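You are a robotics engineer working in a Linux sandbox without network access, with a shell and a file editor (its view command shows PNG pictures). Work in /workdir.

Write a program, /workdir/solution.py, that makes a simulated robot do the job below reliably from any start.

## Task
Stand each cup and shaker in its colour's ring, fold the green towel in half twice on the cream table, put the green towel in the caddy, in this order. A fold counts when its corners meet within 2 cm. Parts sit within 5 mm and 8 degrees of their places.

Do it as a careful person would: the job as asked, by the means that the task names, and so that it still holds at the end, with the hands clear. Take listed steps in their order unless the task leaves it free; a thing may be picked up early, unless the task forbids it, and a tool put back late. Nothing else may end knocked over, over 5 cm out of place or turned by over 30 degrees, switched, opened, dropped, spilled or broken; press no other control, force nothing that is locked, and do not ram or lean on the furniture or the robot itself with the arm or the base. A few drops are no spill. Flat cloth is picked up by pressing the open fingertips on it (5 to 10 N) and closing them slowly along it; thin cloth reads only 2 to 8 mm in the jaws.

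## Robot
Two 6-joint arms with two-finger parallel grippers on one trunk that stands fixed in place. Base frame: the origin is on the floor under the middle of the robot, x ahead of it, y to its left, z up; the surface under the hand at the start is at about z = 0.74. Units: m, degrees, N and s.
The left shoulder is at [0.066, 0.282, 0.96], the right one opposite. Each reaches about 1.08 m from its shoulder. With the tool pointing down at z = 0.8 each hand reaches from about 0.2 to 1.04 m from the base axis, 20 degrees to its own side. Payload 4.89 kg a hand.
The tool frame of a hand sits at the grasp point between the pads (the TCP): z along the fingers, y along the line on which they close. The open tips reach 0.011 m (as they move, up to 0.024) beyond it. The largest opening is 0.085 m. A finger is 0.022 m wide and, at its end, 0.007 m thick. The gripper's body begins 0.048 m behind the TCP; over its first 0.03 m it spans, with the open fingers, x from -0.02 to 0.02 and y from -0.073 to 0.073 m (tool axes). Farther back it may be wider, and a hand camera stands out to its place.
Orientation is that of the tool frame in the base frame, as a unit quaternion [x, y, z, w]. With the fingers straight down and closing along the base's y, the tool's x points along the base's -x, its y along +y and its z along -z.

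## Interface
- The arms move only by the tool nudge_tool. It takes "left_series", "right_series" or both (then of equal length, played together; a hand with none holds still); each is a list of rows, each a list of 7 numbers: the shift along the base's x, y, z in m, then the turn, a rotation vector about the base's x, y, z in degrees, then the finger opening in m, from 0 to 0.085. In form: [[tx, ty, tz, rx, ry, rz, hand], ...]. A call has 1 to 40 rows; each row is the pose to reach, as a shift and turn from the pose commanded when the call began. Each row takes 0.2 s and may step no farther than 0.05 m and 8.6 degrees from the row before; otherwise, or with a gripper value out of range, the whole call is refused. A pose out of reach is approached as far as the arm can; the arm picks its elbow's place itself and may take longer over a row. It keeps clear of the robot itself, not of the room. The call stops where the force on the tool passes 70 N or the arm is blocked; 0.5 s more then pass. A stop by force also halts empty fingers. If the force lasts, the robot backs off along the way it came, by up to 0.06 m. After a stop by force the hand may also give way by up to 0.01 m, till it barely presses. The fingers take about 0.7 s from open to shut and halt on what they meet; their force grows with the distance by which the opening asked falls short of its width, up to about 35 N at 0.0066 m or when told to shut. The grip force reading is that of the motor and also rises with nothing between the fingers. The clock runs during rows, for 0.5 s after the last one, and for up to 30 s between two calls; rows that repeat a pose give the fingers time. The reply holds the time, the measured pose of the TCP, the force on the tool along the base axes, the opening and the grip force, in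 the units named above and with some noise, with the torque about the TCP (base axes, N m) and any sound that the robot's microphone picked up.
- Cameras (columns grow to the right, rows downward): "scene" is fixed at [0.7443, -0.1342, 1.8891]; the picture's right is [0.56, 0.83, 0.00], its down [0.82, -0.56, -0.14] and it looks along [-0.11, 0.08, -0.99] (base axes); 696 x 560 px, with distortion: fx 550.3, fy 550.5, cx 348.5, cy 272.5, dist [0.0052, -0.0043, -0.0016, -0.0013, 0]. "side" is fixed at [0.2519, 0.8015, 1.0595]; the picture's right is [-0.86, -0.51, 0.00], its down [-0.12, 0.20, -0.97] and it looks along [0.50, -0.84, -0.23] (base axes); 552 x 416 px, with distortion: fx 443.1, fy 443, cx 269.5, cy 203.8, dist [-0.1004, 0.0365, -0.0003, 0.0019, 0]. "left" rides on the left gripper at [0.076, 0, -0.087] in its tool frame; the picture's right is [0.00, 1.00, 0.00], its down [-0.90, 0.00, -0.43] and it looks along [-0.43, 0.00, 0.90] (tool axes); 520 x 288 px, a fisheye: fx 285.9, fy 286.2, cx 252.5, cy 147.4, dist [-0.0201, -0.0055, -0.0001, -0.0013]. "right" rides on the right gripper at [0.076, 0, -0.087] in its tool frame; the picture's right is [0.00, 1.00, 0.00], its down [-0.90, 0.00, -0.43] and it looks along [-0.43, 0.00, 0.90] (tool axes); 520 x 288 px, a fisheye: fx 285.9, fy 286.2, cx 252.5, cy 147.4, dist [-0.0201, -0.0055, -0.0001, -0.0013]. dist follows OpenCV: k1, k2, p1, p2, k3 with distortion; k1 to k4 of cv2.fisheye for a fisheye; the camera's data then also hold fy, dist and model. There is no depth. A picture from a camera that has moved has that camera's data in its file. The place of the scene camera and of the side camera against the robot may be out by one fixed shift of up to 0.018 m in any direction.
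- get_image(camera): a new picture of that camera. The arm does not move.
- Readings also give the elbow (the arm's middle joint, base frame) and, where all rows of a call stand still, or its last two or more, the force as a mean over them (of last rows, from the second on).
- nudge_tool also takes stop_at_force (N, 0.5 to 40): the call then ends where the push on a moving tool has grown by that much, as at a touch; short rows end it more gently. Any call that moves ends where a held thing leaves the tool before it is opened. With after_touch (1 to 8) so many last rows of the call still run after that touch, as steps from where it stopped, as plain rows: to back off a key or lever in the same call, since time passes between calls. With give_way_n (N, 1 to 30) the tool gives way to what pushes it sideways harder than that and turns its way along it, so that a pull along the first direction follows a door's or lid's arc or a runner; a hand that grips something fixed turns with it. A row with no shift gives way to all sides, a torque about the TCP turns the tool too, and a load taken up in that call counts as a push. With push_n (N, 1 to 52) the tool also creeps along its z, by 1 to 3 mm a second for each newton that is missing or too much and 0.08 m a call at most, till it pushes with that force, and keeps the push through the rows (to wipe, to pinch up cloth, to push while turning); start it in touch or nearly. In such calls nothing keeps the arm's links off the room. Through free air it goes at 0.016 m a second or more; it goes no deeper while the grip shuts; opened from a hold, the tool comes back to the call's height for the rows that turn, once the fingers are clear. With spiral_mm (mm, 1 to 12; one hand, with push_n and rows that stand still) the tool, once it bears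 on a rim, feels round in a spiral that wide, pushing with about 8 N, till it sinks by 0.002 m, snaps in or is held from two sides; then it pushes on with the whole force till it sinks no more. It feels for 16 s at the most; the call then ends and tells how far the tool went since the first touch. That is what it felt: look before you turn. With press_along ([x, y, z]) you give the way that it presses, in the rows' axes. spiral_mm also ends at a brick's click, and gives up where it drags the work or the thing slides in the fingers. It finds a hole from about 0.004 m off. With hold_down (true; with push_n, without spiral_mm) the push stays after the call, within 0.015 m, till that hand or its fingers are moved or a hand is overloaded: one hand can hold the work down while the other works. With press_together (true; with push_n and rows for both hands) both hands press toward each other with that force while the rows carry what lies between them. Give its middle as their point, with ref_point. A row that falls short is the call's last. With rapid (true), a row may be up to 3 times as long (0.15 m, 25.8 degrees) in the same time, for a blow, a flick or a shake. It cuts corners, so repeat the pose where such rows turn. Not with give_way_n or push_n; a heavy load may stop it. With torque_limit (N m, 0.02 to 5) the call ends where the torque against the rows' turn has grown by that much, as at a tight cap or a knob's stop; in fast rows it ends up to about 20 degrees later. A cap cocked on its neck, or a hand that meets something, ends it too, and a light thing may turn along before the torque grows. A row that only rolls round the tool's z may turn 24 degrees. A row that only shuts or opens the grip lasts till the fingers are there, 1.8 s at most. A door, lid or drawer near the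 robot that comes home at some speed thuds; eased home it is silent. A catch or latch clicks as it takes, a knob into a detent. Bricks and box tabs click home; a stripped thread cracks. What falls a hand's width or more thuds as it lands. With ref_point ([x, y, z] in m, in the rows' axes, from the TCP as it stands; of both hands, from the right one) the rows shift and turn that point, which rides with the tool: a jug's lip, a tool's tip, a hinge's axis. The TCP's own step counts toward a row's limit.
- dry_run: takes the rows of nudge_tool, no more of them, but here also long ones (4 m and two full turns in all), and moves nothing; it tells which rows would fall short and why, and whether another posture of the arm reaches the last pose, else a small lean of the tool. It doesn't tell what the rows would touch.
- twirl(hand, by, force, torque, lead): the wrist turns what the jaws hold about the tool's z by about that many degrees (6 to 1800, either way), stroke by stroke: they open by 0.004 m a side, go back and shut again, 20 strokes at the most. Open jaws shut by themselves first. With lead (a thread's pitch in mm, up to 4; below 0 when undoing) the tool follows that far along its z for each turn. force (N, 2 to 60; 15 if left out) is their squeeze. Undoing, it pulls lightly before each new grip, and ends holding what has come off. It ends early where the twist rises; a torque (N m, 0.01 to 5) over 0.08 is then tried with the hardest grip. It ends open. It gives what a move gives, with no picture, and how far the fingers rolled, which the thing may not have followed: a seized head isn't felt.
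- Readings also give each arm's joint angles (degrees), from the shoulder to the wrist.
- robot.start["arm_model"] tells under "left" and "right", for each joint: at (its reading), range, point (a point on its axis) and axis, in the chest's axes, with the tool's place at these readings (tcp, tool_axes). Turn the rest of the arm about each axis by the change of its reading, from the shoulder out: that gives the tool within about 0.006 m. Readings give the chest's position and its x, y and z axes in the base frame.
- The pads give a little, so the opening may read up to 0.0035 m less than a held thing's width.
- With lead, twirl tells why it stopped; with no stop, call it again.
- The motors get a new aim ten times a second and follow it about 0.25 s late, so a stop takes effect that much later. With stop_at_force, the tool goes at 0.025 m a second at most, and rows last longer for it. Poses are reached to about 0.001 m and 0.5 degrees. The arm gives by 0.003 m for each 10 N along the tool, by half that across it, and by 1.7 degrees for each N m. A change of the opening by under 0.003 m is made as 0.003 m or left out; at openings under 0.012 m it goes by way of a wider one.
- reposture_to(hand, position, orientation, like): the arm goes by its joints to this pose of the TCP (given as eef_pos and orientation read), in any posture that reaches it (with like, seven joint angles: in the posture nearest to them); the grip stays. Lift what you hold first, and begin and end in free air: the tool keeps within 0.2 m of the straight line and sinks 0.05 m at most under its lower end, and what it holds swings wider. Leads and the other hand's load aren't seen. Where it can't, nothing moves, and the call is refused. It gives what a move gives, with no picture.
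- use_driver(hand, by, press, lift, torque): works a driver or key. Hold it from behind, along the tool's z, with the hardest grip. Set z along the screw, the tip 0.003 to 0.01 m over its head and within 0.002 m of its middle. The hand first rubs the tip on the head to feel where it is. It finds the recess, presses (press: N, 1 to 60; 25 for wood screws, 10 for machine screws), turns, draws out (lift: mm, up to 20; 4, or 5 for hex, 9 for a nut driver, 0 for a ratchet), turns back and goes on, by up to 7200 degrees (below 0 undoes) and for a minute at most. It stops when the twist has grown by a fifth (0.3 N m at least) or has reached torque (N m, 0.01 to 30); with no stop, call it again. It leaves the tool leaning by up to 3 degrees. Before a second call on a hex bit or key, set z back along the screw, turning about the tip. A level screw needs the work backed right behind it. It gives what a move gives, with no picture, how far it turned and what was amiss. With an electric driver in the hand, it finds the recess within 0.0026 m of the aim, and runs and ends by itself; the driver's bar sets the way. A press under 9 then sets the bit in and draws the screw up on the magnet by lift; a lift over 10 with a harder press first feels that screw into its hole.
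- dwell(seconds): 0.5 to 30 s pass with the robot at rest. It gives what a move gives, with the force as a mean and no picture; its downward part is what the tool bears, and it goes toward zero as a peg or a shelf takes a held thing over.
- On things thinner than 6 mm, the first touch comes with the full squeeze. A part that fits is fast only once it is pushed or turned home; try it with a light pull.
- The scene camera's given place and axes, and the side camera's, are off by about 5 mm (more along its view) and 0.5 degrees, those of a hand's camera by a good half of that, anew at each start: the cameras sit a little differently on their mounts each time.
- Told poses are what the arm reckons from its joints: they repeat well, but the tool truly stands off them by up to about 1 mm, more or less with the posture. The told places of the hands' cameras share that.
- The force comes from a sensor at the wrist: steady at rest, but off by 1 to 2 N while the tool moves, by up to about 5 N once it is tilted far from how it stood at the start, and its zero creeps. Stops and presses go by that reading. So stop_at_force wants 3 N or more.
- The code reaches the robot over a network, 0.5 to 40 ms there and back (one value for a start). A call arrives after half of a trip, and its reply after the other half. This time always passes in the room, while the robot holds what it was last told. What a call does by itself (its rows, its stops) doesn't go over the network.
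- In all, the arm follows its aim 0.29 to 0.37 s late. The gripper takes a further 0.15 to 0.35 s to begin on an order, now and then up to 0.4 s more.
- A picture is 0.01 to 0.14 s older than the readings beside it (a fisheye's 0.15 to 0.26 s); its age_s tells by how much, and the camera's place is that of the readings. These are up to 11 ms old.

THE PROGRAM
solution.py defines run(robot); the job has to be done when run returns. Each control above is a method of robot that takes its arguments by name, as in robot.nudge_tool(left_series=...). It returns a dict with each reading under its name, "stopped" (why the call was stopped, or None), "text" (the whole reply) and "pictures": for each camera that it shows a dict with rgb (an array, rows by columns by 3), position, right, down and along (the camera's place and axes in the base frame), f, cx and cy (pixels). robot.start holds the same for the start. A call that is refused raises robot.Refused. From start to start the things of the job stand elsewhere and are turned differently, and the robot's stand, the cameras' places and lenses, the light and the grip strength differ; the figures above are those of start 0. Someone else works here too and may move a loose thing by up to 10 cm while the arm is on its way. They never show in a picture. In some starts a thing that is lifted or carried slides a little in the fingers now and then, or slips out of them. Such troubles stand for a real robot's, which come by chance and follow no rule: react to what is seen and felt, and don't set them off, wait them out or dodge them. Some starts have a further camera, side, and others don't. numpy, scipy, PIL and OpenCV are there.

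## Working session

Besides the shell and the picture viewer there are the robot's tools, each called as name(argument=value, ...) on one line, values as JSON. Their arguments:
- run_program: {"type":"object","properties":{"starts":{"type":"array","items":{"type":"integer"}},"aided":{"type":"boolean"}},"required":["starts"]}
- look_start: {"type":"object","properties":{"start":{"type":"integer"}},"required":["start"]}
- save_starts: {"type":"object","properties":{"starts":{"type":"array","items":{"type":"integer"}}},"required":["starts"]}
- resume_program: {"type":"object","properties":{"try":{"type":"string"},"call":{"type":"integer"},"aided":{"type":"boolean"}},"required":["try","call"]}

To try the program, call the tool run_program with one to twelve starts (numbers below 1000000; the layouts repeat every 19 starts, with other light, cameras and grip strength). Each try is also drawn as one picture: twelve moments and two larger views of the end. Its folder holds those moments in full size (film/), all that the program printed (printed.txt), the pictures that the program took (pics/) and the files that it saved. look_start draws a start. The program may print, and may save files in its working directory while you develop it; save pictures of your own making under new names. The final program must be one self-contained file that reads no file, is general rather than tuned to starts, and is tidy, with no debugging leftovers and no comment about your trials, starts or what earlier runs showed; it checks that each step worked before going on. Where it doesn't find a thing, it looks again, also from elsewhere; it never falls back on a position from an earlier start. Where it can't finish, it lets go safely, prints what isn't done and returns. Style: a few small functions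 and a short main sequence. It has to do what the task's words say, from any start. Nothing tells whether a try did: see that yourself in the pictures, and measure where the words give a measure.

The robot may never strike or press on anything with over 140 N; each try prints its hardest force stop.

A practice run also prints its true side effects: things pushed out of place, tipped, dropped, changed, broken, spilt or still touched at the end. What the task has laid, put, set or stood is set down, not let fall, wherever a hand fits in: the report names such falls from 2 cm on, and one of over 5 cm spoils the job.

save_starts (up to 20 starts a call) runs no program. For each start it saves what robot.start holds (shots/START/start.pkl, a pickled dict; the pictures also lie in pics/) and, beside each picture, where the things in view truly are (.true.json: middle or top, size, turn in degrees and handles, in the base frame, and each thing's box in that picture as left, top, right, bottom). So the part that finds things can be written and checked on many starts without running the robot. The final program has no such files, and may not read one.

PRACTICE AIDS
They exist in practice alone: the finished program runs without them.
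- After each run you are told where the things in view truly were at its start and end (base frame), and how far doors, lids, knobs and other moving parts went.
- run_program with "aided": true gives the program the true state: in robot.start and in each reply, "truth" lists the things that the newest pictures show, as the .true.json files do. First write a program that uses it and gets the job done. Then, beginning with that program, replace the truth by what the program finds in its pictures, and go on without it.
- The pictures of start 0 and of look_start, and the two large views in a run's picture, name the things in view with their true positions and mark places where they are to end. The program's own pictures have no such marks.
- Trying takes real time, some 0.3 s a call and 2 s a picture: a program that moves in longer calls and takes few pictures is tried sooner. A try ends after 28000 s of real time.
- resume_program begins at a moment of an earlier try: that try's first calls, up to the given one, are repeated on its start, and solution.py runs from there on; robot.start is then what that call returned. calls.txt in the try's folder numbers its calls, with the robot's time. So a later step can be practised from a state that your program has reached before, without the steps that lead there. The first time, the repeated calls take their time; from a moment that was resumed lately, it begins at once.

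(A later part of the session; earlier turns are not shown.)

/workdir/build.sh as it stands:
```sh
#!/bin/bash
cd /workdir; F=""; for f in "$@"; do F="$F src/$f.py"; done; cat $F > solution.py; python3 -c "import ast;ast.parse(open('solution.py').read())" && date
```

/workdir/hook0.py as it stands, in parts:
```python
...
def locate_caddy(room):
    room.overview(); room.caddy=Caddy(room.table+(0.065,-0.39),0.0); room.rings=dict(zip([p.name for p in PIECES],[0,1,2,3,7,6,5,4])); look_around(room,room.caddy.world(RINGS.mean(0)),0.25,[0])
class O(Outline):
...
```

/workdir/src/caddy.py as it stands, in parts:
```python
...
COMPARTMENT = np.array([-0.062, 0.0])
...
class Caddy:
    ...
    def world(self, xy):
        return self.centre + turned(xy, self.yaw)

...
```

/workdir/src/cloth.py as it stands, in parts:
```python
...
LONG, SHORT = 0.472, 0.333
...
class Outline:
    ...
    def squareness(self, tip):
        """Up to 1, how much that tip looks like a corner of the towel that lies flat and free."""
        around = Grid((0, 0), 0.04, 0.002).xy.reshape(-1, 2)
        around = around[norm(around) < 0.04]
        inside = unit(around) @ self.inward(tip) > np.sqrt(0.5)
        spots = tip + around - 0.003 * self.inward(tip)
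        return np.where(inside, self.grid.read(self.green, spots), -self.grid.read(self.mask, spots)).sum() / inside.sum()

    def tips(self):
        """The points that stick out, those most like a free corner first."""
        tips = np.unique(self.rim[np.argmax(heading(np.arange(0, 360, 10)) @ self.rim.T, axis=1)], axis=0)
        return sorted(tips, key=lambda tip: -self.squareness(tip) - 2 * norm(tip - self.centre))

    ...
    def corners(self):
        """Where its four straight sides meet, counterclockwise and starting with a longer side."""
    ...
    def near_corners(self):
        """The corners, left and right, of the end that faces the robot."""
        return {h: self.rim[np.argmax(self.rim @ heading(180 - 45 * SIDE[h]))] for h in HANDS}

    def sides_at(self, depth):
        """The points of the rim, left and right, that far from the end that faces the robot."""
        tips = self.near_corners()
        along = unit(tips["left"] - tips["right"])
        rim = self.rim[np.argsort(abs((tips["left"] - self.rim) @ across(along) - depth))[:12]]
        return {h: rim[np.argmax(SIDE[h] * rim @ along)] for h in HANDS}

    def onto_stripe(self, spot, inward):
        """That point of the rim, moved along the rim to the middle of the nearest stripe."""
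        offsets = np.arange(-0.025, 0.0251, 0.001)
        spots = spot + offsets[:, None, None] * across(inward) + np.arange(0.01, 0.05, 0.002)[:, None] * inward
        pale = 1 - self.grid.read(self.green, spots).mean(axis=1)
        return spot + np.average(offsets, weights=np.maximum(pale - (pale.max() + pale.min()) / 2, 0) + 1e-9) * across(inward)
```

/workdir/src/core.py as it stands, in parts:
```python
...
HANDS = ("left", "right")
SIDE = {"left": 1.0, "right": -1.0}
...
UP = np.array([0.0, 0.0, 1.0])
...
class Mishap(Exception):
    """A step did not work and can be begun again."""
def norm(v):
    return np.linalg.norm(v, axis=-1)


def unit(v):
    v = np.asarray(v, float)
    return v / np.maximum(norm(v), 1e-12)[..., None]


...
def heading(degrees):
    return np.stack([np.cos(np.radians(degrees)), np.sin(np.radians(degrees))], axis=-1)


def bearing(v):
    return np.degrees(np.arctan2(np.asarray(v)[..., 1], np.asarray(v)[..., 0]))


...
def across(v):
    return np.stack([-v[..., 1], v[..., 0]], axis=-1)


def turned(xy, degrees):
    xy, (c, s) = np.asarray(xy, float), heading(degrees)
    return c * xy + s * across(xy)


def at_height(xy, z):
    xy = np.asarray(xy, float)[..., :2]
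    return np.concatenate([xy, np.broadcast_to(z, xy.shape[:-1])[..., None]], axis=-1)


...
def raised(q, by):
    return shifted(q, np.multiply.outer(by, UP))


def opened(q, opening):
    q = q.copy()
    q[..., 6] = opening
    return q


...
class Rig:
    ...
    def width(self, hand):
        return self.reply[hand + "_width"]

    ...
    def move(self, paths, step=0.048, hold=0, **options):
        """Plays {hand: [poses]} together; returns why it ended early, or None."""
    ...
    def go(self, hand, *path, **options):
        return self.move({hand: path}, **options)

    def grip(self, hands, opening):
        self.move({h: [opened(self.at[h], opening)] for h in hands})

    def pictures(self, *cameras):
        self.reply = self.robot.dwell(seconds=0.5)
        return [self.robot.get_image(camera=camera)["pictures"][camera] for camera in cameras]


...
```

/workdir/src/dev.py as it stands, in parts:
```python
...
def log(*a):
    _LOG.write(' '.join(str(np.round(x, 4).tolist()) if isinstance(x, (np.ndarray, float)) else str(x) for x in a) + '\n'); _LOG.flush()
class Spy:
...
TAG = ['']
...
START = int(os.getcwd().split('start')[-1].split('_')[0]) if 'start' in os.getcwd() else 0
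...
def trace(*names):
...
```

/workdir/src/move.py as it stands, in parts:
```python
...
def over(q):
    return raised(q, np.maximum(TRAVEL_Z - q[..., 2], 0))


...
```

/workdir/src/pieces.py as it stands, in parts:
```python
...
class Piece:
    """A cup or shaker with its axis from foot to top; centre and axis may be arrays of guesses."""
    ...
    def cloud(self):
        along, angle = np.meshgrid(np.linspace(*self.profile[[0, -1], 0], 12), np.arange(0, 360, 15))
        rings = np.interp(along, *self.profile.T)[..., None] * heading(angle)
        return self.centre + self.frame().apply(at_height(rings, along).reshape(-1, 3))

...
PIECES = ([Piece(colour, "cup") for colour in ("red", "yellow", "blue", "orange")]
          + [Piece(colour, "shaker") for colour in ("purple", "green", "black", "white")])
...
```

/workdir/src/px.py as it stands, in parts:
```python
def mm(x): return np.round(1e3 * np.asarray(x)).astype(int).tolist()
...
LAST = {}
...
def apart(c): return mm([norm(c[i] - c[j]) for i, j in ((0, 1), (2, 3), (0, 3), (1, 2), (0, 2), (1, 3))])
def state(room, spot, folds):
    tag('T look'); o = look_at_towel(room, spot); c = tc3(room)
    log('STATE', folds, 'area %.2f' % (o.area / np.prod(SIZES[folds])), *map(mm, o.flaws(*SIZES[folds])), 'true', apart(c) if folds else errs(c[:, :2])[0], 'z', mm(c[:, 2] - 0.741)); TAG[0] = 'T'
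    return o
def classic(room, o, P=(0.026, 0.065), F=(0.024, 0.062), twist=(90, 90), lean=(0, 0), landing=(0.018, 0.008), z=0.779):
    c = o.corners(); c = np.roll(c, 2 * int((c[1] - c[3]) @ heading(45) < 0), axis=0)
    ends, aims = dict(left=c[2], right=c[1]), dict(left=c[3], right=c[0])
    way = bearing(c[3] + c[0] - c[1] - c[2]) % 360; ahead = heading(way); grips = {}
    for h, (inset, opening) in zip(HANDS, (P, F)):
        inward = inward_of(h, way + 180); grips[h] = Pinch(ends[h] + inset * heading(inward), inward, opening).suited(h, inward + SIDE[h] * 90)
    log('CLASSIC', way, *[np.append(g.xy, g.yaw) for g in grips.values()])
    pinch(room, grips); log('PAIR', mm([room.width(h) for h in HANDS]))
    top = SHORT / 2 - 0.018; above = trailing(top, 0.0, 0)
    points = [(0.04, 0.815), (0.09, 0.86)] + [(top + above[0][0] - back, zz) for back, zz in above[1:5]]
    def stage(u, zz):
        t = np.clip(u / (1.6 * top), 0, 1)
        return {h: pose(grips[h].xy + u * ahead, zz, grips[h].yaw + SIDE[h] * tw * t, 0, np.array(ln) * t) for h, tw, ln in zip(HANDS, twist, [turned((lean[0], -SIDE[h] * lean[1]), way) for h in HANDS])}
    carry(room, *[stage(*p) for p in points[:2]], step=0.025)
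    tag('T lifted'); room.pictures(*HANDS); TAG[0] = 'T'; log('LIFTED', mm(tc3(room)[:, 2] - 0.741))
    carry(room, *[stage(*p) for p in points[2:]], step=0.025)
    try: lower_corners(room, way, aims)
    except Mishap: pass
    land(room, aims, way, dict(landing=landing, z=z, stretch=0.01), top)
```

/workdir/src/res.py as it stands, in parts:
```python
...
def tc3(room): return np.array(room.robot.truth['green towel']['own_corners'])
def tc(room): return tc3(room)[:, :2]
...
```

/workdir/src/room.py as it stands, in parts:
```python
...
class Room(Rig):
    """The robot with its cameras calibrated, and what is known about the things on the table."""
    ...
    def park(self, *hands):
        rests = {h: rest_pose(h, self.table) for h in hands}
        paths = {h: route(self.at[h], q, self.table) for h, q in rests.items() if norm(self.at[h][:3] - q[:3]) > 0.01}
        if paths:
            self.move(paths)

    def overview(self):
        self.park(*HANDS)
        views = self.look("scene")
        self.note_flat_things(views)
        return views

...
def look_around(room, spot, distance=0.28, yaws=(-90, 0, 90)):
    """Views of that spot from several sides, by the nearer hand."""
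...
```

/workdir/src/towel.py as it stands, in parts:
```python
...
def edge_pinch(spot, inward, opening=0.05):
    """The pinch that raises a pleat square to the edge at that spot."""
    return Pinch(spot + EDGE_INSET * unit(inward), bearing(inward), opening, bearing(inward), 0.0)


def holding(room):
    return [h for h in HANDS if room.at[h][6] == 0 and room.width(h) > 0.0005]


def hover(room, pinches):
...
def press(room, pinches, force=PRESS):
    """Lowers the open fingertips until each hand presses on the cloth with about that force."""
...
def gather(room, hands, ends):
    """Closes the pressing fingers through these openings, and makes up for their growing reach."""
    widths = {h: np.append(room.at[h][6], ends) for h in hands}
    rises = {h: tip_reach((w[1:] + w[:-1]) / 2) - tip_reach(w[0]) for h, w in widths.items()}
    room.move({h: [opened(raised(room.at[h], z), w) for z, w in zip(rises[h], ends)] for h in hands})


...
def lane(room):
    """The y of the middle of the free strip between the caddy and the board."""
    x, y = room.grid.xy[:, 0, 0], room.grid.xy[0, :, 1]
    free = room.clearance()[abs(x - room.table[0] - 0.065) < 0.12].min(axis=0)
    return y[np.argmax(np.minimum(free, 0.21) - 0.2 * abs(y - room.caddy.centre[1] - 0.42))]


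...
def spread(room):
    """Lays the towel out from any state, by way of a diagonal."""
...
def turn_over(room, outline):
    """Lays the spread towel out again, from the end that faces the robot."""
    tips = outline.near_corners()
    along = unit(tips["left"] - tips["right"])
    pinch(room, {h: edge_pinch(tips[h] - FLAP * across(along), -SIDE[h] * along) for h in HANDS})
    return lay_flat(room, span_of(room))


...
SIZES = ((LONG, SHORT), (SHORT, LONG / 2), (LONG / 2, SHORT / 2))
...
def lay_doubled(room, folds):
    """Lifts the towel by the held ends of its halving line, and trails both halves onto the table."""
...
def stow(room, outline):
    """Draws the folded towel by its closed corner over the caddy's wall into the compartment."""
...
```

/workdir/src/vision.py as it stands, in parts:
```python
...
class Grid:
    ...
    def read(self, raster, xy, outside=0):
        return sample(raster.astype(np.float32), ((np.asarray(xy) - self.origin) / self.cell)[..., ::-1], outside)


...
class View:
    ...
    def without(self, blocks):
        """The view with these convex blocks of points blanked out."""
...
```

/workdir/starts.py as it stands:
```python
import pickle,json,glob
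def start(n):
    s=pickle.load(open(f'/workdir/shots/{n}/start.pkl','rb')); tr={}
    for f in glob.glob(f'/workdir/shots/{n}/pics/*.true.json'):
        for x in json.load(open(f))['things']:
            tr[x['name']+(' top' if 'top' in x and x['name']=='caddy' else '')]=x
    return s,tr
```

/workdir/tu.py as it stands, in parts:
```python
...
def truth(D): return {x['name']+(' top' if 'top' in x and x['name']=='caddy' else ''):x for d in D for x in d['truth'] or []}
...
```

```bash
cd /workdir; cat > src/exp12.py <<'E'
RNG = np.random.default_rng(START + 400)
def pick(*a): return a[RNG.integers(len(a))]
TIP_INSET = (0.036, 0.048)[START % 2]
def near_edge(room):
    c = tc3(room); i, j = min(((0, 3), (1, 2)), key=lambda e: c[list(e), 0].mean())
    return (i, j) if c[i, 1] > c[j, 1] else (j, i)
def marks(room, pinches, folds):
    """for each hand: [(coordinate on minus side, on plus side)] per layer, along the closing direction, in the base frame"""
    t = room.robot.truth['green towel']; own = tc(room); a, b = pinches['left'].xy, pinches['right'].xy; v = unit(a - b); u = -across(v); out = {}
    if 'ids' not in LAST:
        side = (own - (a + b) / 2) @ u > 0
        LAST['ids'] = {h: [sorted(np.argsort(-SIDE[h] * own @ v)[:2], key=lambda k: own[k] @ u)] for h in HANDS} if folds == 0 else \
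            dict(left=[sorted(e, key=lambda k: own[k] @ u) for e in ((0, 3), (1, 2))])
    for h in HANDS:
        if h in LAST['ids']: out[h] = np.array([[own[k] @ u for k in e] for e in LAST['ids'][h]])
        else: c = np.array(t['corners'])[:, :2]; out[h] = np.sort(c[np.argsort(c @ v)[:2]] @ u)[None]
    return out, u
def snap(room, P, folds, t, *cams):
    old = TAG[0]; TAG[0] = 'T ' + t; room.pictures('scene', *cams); TAG[0] = old; return marks(room, P, folds)[0]
def drawn(a, b): return [mm((b[h] - a[h]) * (1, -1)) for h in HANDS]
def trial(room, P0, folds, before):
    w, force, method = pick(0.036, 0.048, 0.06) + 0.008 * folds, pick(5, 10), pick('ol', 'pn'); P = {h: replace(p, opening=w) for h, p in P0.items()}
    press(room, P, force); M = [np.round(np.array(room.reply[h + '_moment'])[:2] @ heading(P[h].yaw), 3).item() for h in HANDS]; F = [round(room.force(h)[2], 1) for h in HANDS]
    ends = np.linspace(w, 0.014, 4)[1:]
    if method == 'ol': gather(room, HANDS, ends)
    else: room.move({h: [opened(room.at[h], x) for x in np.linspace(w, 0.014, 8)[1:]] for h in HANDS}, push_n=force)
    F2 = [round(room.force(h)[2], 1) for h in HANDS]; W = mm([room.width(h) for h in HANDS])
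    shut = snap(room, P0, folds, 'shut', *HANDS)
    gather(room, HANDS, np.linspace(0.014, w, 4)[1:]); room.move({h: [raised(room.at[h], 0.015)] for h in HANDS}, step=0.02)
    after = snap(room, P0, folds, 'open')
    log('RES', folds, w, force, method, 'M', M, 'F', F, F2, W, 'ideal', round(500 * (w - 0.014)), 'drawn', *drawn(before, shut), 'left', *drawn(before, after))
    return after
def halve(room, P, folds):
    LAST.pop('ids', None); first, u = marks(room, P, folds); P0 = dict(P)
    mid = {h: first[h][:, 0].mean() + LONG / 2 if folds == 0 else first[h].mean() for h in HANDS}
    def off(now): return {h: mid[h] + (now[h] - first[h]).mean() - P[h].xy @ u for h in HANDS}
    log('NOTE aim', folds, mm(list(off(first).values())))
    hover(room, P); now = first
    for _ in range(3 - folds): now = trial(room, P, folds, now)
    for stage, (w, end) in enumerate(((0.055 + 0.005 * folds, 0.025), (0.05 + 0.005 * folds, 0.013))):
        e = off(now); P = {h: replace(p, xy=p.xy + np.clip(e[h], -0.015, 0.015) * u, opening=w) for h, p in P.items()}
        press(room, P); gather(room, HANDS, np.append(np.linspace(w, end, 4)[1:], [0] * stage))
        room.move({h: [raised(room.at[h], 0.012)] for h in HANDS}, step=0.02)
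        new = snap(room, P0, folds, 'stage%d' % stage, *HANDS)
        log('RES stage', folds, stage, 'ideal', round(500 * (w - end * (1 - stage))), 'drawn', *drawn(now, new), 'off', mm(list(off(new).values())), 'w', mm([room.width(h) for h in HANDS])); now = new
    if len(holding(room)) < 2: raise Mishap('not caught')
    return lay_doubled(room, folds)
_turn = turn_abreast
def turn_abreast(room, goal):
    _turn(room, goal)
    if 'fold' in TAG[0]:
        t = TAG[0]; TAG[0] = 'T hang'; room.pictures('scene', *HANDS); c = tc3(room); TAG[0] = t; m = (room.at['left'][:3] + room.at['right'][:3]) / 2
        way = bearing(room.at['left'] - room.at['right']) - 90
        log('NOTE hang', [mm(np.append(turned(p[:2] - m[:2], -way), p[2] - m[2])) for p in c])
def BEFORE_RELEASE(room, way):
    t = TAG[0]; TAG[0] = 'T held'; room.pictures('scene'); TAG[0] = t; c = tc(room); m = (room.at['left'][:2] + room.at['right'][:2]) / 2
    log('NOTE laid', [mm(turned(p - m, -way)) for p in c])
def folding(room, o):
    sides = o.sides_at(LONG / 2); along = unit(sides['left'] - sides['right']); TAG[0] = 'T fold1'
    spots = {h: o.onto_stripe(sides[h], -SIDE[h] * along) for h in HANDS}; along = unit(spots['left'] - spots['right'])
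    log('NOTE stripe', *[mm(spots[h] - sides[h]) for h in HANDS])
    o = state(room, halve(room, {h: edge_pinch(spots[h], -SIDE[h] * along) for h in HANDS}, 0), 1)
    if max(apart(tc3(room))[:2]) > 45: return
    c = o.corners(); spots = dict(zip(HANDS, sorted(((c[0] + c[1]) / 2, (c[2] + c[3]) / 2), key=lambda p: -p[1]))); along = unit(spots['left'] - spots['right']); TAG[0] = 'T fold2'
    o = state(room, halve(room, {h: edge_pinch(spots[h] - 0.004 * along * (h == 'left'), -SIDE[h] * along) for h in HANDS}, 1), 2)
    room.park('left'); stow(room, o); TAG[0] = 'T end'; look_around(room, room.caddy.world(COMPARTMENT), 0.28, [0]); c = tc3(room); log('STOW', apart(c), mm(c - c.mean(0)))
def run(robot):
    room = Room(Spy(robot)); room.overview(); pickle.dump((room.table, room.white, room.mount), open('room.pkl', 'wb')); locate_caddy(room)
    spot = None
    while room.reply['t'] < 345:
        try:
            TAG[0] = 'T'
            if spot is None: spot = spread(room); lays = 0
            o = state(room, spot, 0); c = tc3(room)[list(near_edge(room))]; tips = o.near_corners()
            widths = [norm(np.subtract(*o.sides_at(d).values())) for d in (0.1, 0.236, 0.34)]
            log('EDGE', lays, mm([norm(c[0] - c[1]), norm(tips['left'] - tips['right'])]), mm(widths), *[mm(tips[h] - p[:2]) for h, p in zip(HANDS, c)], [round(float(o.squareness(tips[h])), 2) for h in HANDS])
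            if lays and abs(norm(c[0] - c[1]) - SHORT) < 0.008 and c[:, 2].max() < 0.75 and min(widths) > 0.318: return folding(room, o)
            if lays > 2 or norm(tips['left'] - tips['right']) < 0.24: spot = None
            else: spot = turn_over(room, o); lays += 1
            if spot is None and room.reply['t'] > 260: return
        except Mishap as e:
            log('MISHAP', e); spot = None
            if len(holding(room)) == 2: room.grip(['right'], 0.03)
            for h in HANDS:
                if h not in holding(room): room.go(h, opened(over(room.at[h]), 0.06))
            if room.reply['t'] > 260: return
E
cat > src/tr.py <<'E'
trace('pinch', 'find_towel', 'pinch_a_tip', 'take_tail', 'take_diagonal', 'take_short_edge', 'lay_flat', 'turn_over', 'lay_doubled', 'stow')
_outline_in = outline_in
def outline_in(room, views):
    t = room.robot.truth.get('herb shaker')
    if t and not room.placed:
        c = np.array(t['centre']); P = [Piece('green', 'cup', c + d, UP) for d in (0.004 * UP, -0.004 * UP)] if c[2] > 0.775 else [Piece('green', 'cup', c, a) for a in np.eye(3)[:2]]
        views = [v.without([p.cloud() * (1, 1, 1) for p in P]) for v in views]
    return _outline_in(room, views)
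E
python3 - <<'E'
s=open('/workdir/src/px.py').read(); s=s[:s.index('def classic')]; open('/workdir/src/px.py','w').write(s)
E
./build.sh core vision pieces caddy move plan room handle cloth towel dev res tr px exp12; cat hook0.py; sed -n '/^def stow/,$p' src/towel.py | head -5
```

```text
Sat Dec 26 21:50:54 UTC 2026
import time
_play=Rig.play; BAD=[]
def play(s,hands,rows,options):
    for i,h in enumerate(hands):
        c,rad,reach,roll=arm_shape(h,rows[:,i]); x,y,z=np.moveaxis(c-at_height(s.table,TABLE_Z),-1,0); wall=(np.minimum(0.4-x,y+0.6)-rad).min()
        if wall<0.005 or reach.min()<0.002 or reach.max()>0.66 or roll.max()>168: BAD.append('%s %s wall %.3f reach %.3f %.3f roll %.0f %s'%(TAG[0][-30:],h,wall,reach.min(),reach.max(),roll.max(),np.round(rows[-1,i],2)))
    return _play(s,hands,rows,options)
Rig.play=play
Room.look=lambda s,*c:[View(s.robot.start['pictures']['scene'],s.white['scene'])]
Caddy.fitted=lambda s,v:(s,1.0)
def locate_caddy(room):
    room.overview(); room.caddy=Caddy(room.table+(0.065,-0.39),0.0); room.rings=dict(zip([p.name for p in PIECES],[0,1,2,3,7,6,5,4])); look_around(room,room.caddy.world(RINGS.mean(0)),0.25,[0])
class O(Outline):
    def __init__(s, centre, size, yaw, table):
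        s.grid=grid=Grid(table, TABLE_HALF+0.02, 0.002); xy=turned(grid.xy-centre,-yaw)
        s.mask=(abs(xy)<np.array(size)/2).all(-1).astype(np.uint8); s.green=(s.mask*(abs((xy[...,0]+0.02)%0.08-0.02)>0.004)).astype(np.float32)
        c=max(cv2.findContours(s.mask,cv2.RETR_EXTERNAL,cv2.CHAIN_APPROX_NONE)[0],key=cv2.contourArea); s.rim=grid.xy[c[:,0,1],c[:,0,0]]; s.points=grid.xy[s.mask>0]; s.area=len(s.points)*4e-6; s.centre=s.points.mean(0)
def stow(room, outline):
    """Draws the folded towel by its closed corner over the caddy's wall into the compartment."""
    corners, half = outline.corners(), np.array(SIZES[2][::-1]) * (0.5, -0.5)
    way = room.caddy.yaw + bearing(half)
    lead = np.argmax(corners @ heading(-45))
```

```bash
cd /workdir; cat > hookr.py <<'E'
exec(open('/workdir/hook0.py').read())
def run(robot):
    global look_at_towel, outline_in
    room=Room(Spy(robot)); locate_caddy(room); room.placed={p.name for p in PIECES}; TAG[0]='T'; board=room.board.copy(); y=lane(room)
    SH=[SIZES[0],0]
    _lat=look_at_towel
    def look_at_towel(room,xy,hands=HANDS):
        try: _lat(room,xy,hands)
        except Mishap: pass
        room.board=board
        o=O(np.array(xy),SH[0],SH[1],room.table); c=np.array(xy)+np.array([turned(np.array(SH[0])*k/2,SH[1]) for k in ((1,1),(-1,1),(-1,-1),(1,-1))])
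        own=c if SH[0]==SIZES[0] else c[[0,0,1,1]]
        room.robot.note=lambda o:None
        room.robot.truth['green towel']=dict(own_corners=at_height(own,0.741).tolist(),corners=at_height(c,0.741).tolist()); return o
    _l=Room.look; Room.look=lambda s,*c:_l(s)*len(c)
    _ld=lay_doubled
    def ld(room,folds):
        SH[:]=[SIZES[folds+1],(45,90)[folds]]; return _ld(room,folds)
    globals()['lay_doubled']=ld
    spot=spread(room); o=state(room,spot,0); print(o.near_corners(),o.sides_at(0.236))
    spot=turn_over(room,o); o=state(room,spot,0); folding(room,o)
    print(room.reply['t']); [print('   ',b) for b in BAD[:8]]
E
for s in 0 3 7 14; do echo == $s; python3 t_fake.py $s "$(cat hookr.py)" 2>&1 | tail -12 | cut -c1-220; done; grep -E '^(RES|NOTE|STATE|STOW)' /tmp/fake_start0/log.txt | cut -c1-200 | tail -22
```

```text
== 0
{'left': array([0.386, 0.168]), 'right': array([ 0.386, -0.164])} {'left': array([0.622, 0.168]), 'right': array([ 0.622, -0.164])}
337.09999999999854
== 3
{'left': array([0.386, 0.076]), 'right': array([ 0.386, -0.256])} {'left': array([0.622, 0.076]), 'right': array([ 0.622, -0.256])}
362.1999999999986
== 7
{'left': array([0.386, 0.212]), 'right': array([ 0.386, -0.12 ])} {'left': array([0.622, 0.212]), 'right': array([ 0.622, -0.12 ])}
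340.09999999999854
== 14
    r = f(*a, **k)
  File "/workdir/solution.py", line 1548, in take_short_edge
    pinch(room, {other: edge_pinch(ear + FLAP * turned(along, -90 * SIDE[other]), along).suited(other, -90 * SIDE[other])})
    ~~~~~^^^^^^^^^^^^^^^^^^^^^^^^^^^^^^^^^^^^^^^^^^^^^^^^^^^^^^^^^^^^^^^^^^^^^^^^^^^^^^^^^^^^^^^^^^^^^^^^^^^^^^^^^^^^^^^^^^
  File "/workdir/solution.py", line 1671, in g
    r = f(*a, **k)
  File "/workdir/solution.py", line 1347, in pinch
    hover(room, pinches)
    ~~~~~^^^^^^^^^^^^^^^
  File "/workdir/solution.py", line 1319, in hover
    raise Mishap("the towel lies where it cannot be pinched")
sol.Mishap: the towel lies where it cannot be pinched
NOTE span 0.303
STATE 0 area 1.00 [0, 0, 0, 0] [-4, -1, -4, -1] true [0.0, 0.0, 0.0, 0.0] z [0, 0, 0, 0]
STATE 0 area 1.00 [0, 0, 0, 0] [-4, -1, -4, -1] true [0.0, 0.0, 0.0, 0.0] z [0, 0, 0, 0]
NOTE stripe [-3, 0] [-3, 0]
NOTE aim 0 [1, 1]
RES 0 0.06 5 ol M [0.0, 0.0] F [np.float64(0.0), np.float64(0.0)] [np.float64(0.0), np.float64(0.0)] [14, 14] ideal 23 drawn [[0, 0]] [[0, 0]] left [[0, 0]] [[0, 0]]
RES 0 0.048 5 pn M [0.0, 0.0] F [np.float64(0.0), np.float64(0.0)] [np.float64(0.0), np.float64(0.0)] [14, 14] ideal 17 drawn [[0, 0]] [[0, 0]] left [[0, 0]] [[0, 0]]
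RES 0 0.036 5 ol M [0.0, 0.0] F [np.float64(0.0), np.float64(0.0)] [np.float64(0.0), np.float64(0.0)] [14, 14] ideal 11 drawn [[0, 0]] [[0, 0]] left [[0, 0]] [[0, 0]]
RES stage 0 0 ideal 15 drawn [[0, 0]] [[0, 0]] off [0, 0] w [25, 25]
RES stage 0 1 ideal 25 drawn [[0, 0]] [[0, 0]] off [0, 0] w [2, 2]
NOTE hang [[308, 327, -269], [-26, -7, -269], [210, -242, -269], [544, 92, -269]]
NOTE laid [[-6, 327], [-340, -7], [-105, -242], [229, 92]]
STATE 1 area 1.00 [0, 0, 0, 0] [-2, -1, -2, -1] true [0, 0, 333, 333, 333, 333] z [0, 0, 0, 0]
NOTE aim 1 [0, 0]
RES 1 0.056 5 ol M [0.0, 0.0] F [np.float64(0.0), np.float64(0.0)] [np.float64(0.0), np.float64(0.0)] [14, 14] ideal 21 drawn [[0, 0], [0, 0]] [[0, 0]] left [[0, 0], [0, 0]] [[0, 0]]
RES 1 0.056 5 pn M [0.0, 0.0] F [np.float64(0.0), np.float64(0.0)] [np.float64(0.0), np.float64(0.0)] [14, 14] ideal 21 drawn [[0, 0], [0, 0]] [[0, 0]] left [[0, 0], [0, 0]] [[0, 0]]
RES stage 1 0 ideal 17 drawn [[0, 0], [0, 0]] [[0, 0]] off [0, 0] w [25, 25]
RES stage 1 1 ideal 28 drawn [[0, 0], [0, 0]] [[0, 0]] off [0, 0] w [2, 2]
NOTE hang [[216, 201, -200], [216, 201, -200], [-20, -34, -200], [-20, -34, -200]]
NOTE laid [[-29, 201], [-29, 201], [-264, -34], [-264, -34]]
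STATE 2 area 0.99 [0, 0, 0, 0] [-4, -2, -4, -2] true [0, 0, 236, 236, 236, 236] z [0, 0, 0, 0]
STOW [0, 0, 236, 236, 236, 236] [[0, 118, 0], [0, 118, 0], [0, -118, 0], [0, -118, 0]]
```

```bash
cd /workdir && ls && cat build.sh && wc -l src/*.py && cat src/exp12.py
```

```text
build.sh
calib011.pkl
claim
head.py
hook0.py
hook9.py
hookn.py
hookp.py
hookq.py
hookr.py
hookt.py
last.sh
lib.py
mont.py
pics
runs
shots
shots.py
solution.py
src
start0
starts.py
sumlog.py
t_cad.py
t_cell.py
t_col.py
t_crop.py
t_dbg.py
t_dims.py
t_dims2.py
t_edge.py
t_fake.py
t_find.py
t_fing.py
t_flat.py
t_hue.py
t_m.py
t_o.py
t_pin.py
t_plan.py
t_rel.py
t_ring.py
t_s9.py
t_spine.py
t_start.py
t_stripe.py
t_table.py
t_tail.py
t_trail.py
t_v9.py
truth.txt
tu.py
tw.py
v
#!/bin/bash
cd /workdir; F=""; for f in "$@"; do F="$F src/$f.py"; done; cat $F > solution.py; python3 -c "import ast;ast.parse(open('solution.py').read())" && date
    67 src/caddy.py
    93 src/cloth.py
   113 src/cloth_old.py
    75 src/cloth_v3.py
   241 src/core.py
    59 src/dev.py
    46 src/exp1.py
    46 src/exp10.py
    69 src/exp11.py
    86 src/exp12.py
    60 src/exp2.py
   100 src/exp3.py
    44 src/exp4.py
    41 src/exp5.py
    41 src/exp6.py
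    60 src/exp7.py
    40 src/exp8.py
    64 src/exp9.py
   217 src/handle.py
    43 src/move.py
    18 src/p1.py
    15 src/p2.py
    20 src/p3.py
    17 src/p4.py
     6 src/p5.py
   199 src/pieces.py
    31 src/plan.py
    19 src/px.py
    23 src/res.py
   141 src/room.py
   348 src/towel.py
   283 src/towel_old.py
   372 src/towel_v2.py
   416 src/towel_v3.py
     8 src/tr.py
   240 src/vision.py
  3761 total
RNG = np.random.default_rng(START + 400)
def pick(*a): return a[RNG.integers(len(a))]
TIP_INSET = (0.036, 0.048)[START % 2]
def near_edge(room):
    c = tc3(room); i, j = min(((0, 3), (1, 2)), key=lambda e: c[list(e), 0].mean())
    return (i, j) if c[i, 1] > c[j, 1] else (j, i)
def marks(room, pinches, folds):
    """for each hand: [(coordinate on minus side, on plus side)] per layer, along the closing direction, in the base frame"""
    t = room.robot.truth['green towel']; own = tc(room); a, b = pinches['left'].xy, pinches['right'].xy; v = unit(a - b); u = -across(v); out = {}
    if 'ids' not in LAST:
        side = (own - (a + b) / 2) @ u > 0
        LAST['ids'] = {h: [sorted(np.argsort(-SIDE[h] * own @ v)[:2], key=lambda k: own[k] @ u)] for h in HANDS} if folds == 0 else \
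            dict(left=[sorted(e, key=lambda k: own[k] @ u) for e in ((0, 3), (1, 2))])
    for h in HANDS:
        if h in LAST['ids']: out[h] = np.array([[own[k] @ u for k in e] for e in LAST['ids'][h]])
        else: c = np.array(t['corners'])[:, :2]; out[h] = np.sort(c[np.argsort(c @ v)[:2]] @ u)[None]
    return out, u
def snap(room, P, folds, t, *cams):
    old = TAG[0]; TAG[0] = 'T ' + t; room.pictures('scene', *cams); TAG[0] = old; return marks(room, P, folds)[0]
def drawn(a, b): return [mm((b[h] - a[h]) * (1, -1)) for h in HANDS]
def trial(room, P0, folds, before):
    w, force, method = pick(0.036, 0.048, 0.06) + 0.008 * folds, pick(5, 10), pick('ol', 'pn'); P = {h: replace(p, opening=w) for h, p in P0.items()}
    press(room, P, force); M = [np.round(np.array(room.reply[h + '_moment'])[:2] @ heading(P[h].yaw), 3).item() for h in HANDS]; F = [round(room.force(h)[2], 1) for h in HANDS]
    ends = np.linspace(w, 0.014, 4)[1:]
    if method == 'ol': gather(room, HANDS, ends)
    else: room.move({h: [opened(room.at[h], x) for x in np.linspace(w, 0.014, 8)[1:]] for h in HANDS}, push_n=force)
    F2 = [round(room.force(h)[2], 1) for h in HANDS]; W = mm([room.width(h) for h in HANDS])
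    shut = snap(room, P0, folds, 'shut', *HANDS)
    gather(room, HANDS, np.linspace(0.014, w, 4)[1:]); room.move({h: [raised(room.at[h], 0.015)] for h in HANDS}, step=0.02)
    after = snap(room, P0, folds, 'open')
    log('RES', folds, w, force, method, 'M', M, 'F', F, F2, W, 'ideal', round(500 * (w - 0.014)), 'drawn', *drawn(before, shut), 'left', *drawn(before, after))
    return after
def halve(room, P, folds):
    LAST.pop('ids', None); first, u = marks(room, P, folds); P0 = dict(P)
    mid = {h: first[h][:, 0].mean() + LONG / 2 if folds == 0 else first[h].mean() for h in HANDS}
    def off(now): return {h: mid[h] + (now[h] - first[h]).mean() - P[h].xy @ u for h in HANDS}
    log('NOTE aim', folds, mm(list(off(first).values())))
    hover(room, P); now = first
    for _ in range(3 - folds): now = trial(room, P, folds, now)
    for stage, (w, end) in enumerate(((0.055 + 0.005 * folds, 0.025), (0.05 + 0.005 * folds, 0.013))):
        e = off(now); P = {h: replace(p, xy=p.xy + np.clip(e[h], -0.015, 0.015) * u, opening=w) for h, p in P.items()}
        press(room, P); gather(room, HANDS, np.append(np.linspace(w, end, 4)[1:], [0] * stage))
        room.move({h: [raised(room.at[h], 0.012)] for h in HANDS}, step=0.02)
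        new = snap(room, P0, folds, 'stage%d' % stage, *HANDS)
        log('RES stage', folds, stage, 'ideal', round(500 * (w - end * (1 - stage))), 'drawn', *drawn(now, new), 'off', mm(list(off(new).values())), 'w', mm([room.width(h) for h in HANDS])); now = new
    if len(holding(room)) < 2: raise Mishap('not caught')
    return lay_doubled(room, folds)
_turn = turn_abreast
def turn_abreast(room, goal):
    _turn(room, goal)
    if 'fold' in TAG[0]:
        t = TAG[0]; TAG[0] = 'T hang'; room.pictures('scene', *HANDS); c = tc3(room); TAG[0] = t; m = (room.at['left'][:3] + room.at['right'][:3]) / 2
        way = bearing(room.at['left'] - room.at['right']) - 90
        log('NOTE hang', [mm(np.append(turned(p[:2] - m[:2], -way), p[2] - m[2])) for p in c])
def BEFORE_RELEASE(room, way):
    t = TAG[0]; TAG[0] = 'T held'; room.pictures('scene'); TAG[0] = t; c = tc(room); m = (room.at['left'][:2] + room.at['right'][:2]) / 2
    log('NOTE laid', [mm(turned(p - m, -way)) for p in c])
def folding(room, o):
    sides = o.sides_at(LONG / 2); along = unit(sides['left'] - sides['right']); TAG[0] = 'T fold1'
    spots = {h: o.onto_stripe(sides[h], -SIDE[h] * along) for h in HANDS}; along = unit(spots['left'] - spots['right'])
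    log('NOTE stripe', *[mm(spots[h] - sides[h]) for h in HANDS])
    o = state(room, halve(room, {h: edge_pinch(spots[h], -SIDE[h] * along) for h in HANDS}, 0), 1)
    if max(apart(tc3(room))[:2]) > 45: return
    c = o.corners(); spots = dict(zip(HANDS, sorted(((c[0] + c[1]) / 2, (c[2] + c[3]) / 2), key=lambda p: -p[1]))); along = unit(spots['left'] - spots['right']); TAG[0] = 'T fold2'
    o = state(room, halve(room, {h: edge_pinch(spots[h] - 0.004 * along * (h == 'left'), -SIDE[h] * along) for h in HANDS}, 1), 2)
    room.park('left'); stow(room, o); TAG[0] = 'T end'; look_around(room, room.caddy.world(COMPARTMENT), 0.28, [0]); c = tc3(room); log('STOW', apart(c), mm(c - c.mean(0)))
def run(robot):
    room = Room(Spy(robot)); room.overview(); pickle.dump((room.table, room.white, room.mount), open('room.pkl', 'wb')); locate_caddy(room)
    spot = None
    while room.reply['t'] < 345:
        try:
            TAG[0] = 'T'
            if spot is None: spot = spread(room); lays = 0
            o = state(room, spot, 0); c = tc3(room)[list(near_edge(room))]; tips = o.near_corners()
            widths = [norm(np.subtract(*o.sides_at(d).values())) for d in (0.1, 0.236, 0.34)]
            log('EDGE', lays, mm([norm(c[0] - c[1]), norm(tips['left'] - tips['right'])]), mm(widths), *[mm(tips[h] - p[:2]) for h, p in zip(HANDS, c)], [round(float(o.squareness(tips[h])), 2) for h in HANDS])
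            if lays and abs(norm(c[0] - c[1]) - SHORT) < 0.008 and c[:, 2].max() < 0.75 and min(widths) > 0.318: return folding(room, o)
            if lays > 2 or norm(tips['left'] - tips['right']) < 0.24: spot = None
            else: spot = turn_over(room, o); lays += 1
            if spot is None and room.reply['t'] > 260: return
        except Mishap as e:
            log('MISHAP', e); spot = None
            if len(holding(room)) == 2: room.grip(['right'], 0.03)
            for h in HANDS:
                if h not in holding(room): room.go(h, opened(over(room.at[h]), 0.06))
            if room.reply['t'] > 260: return
```

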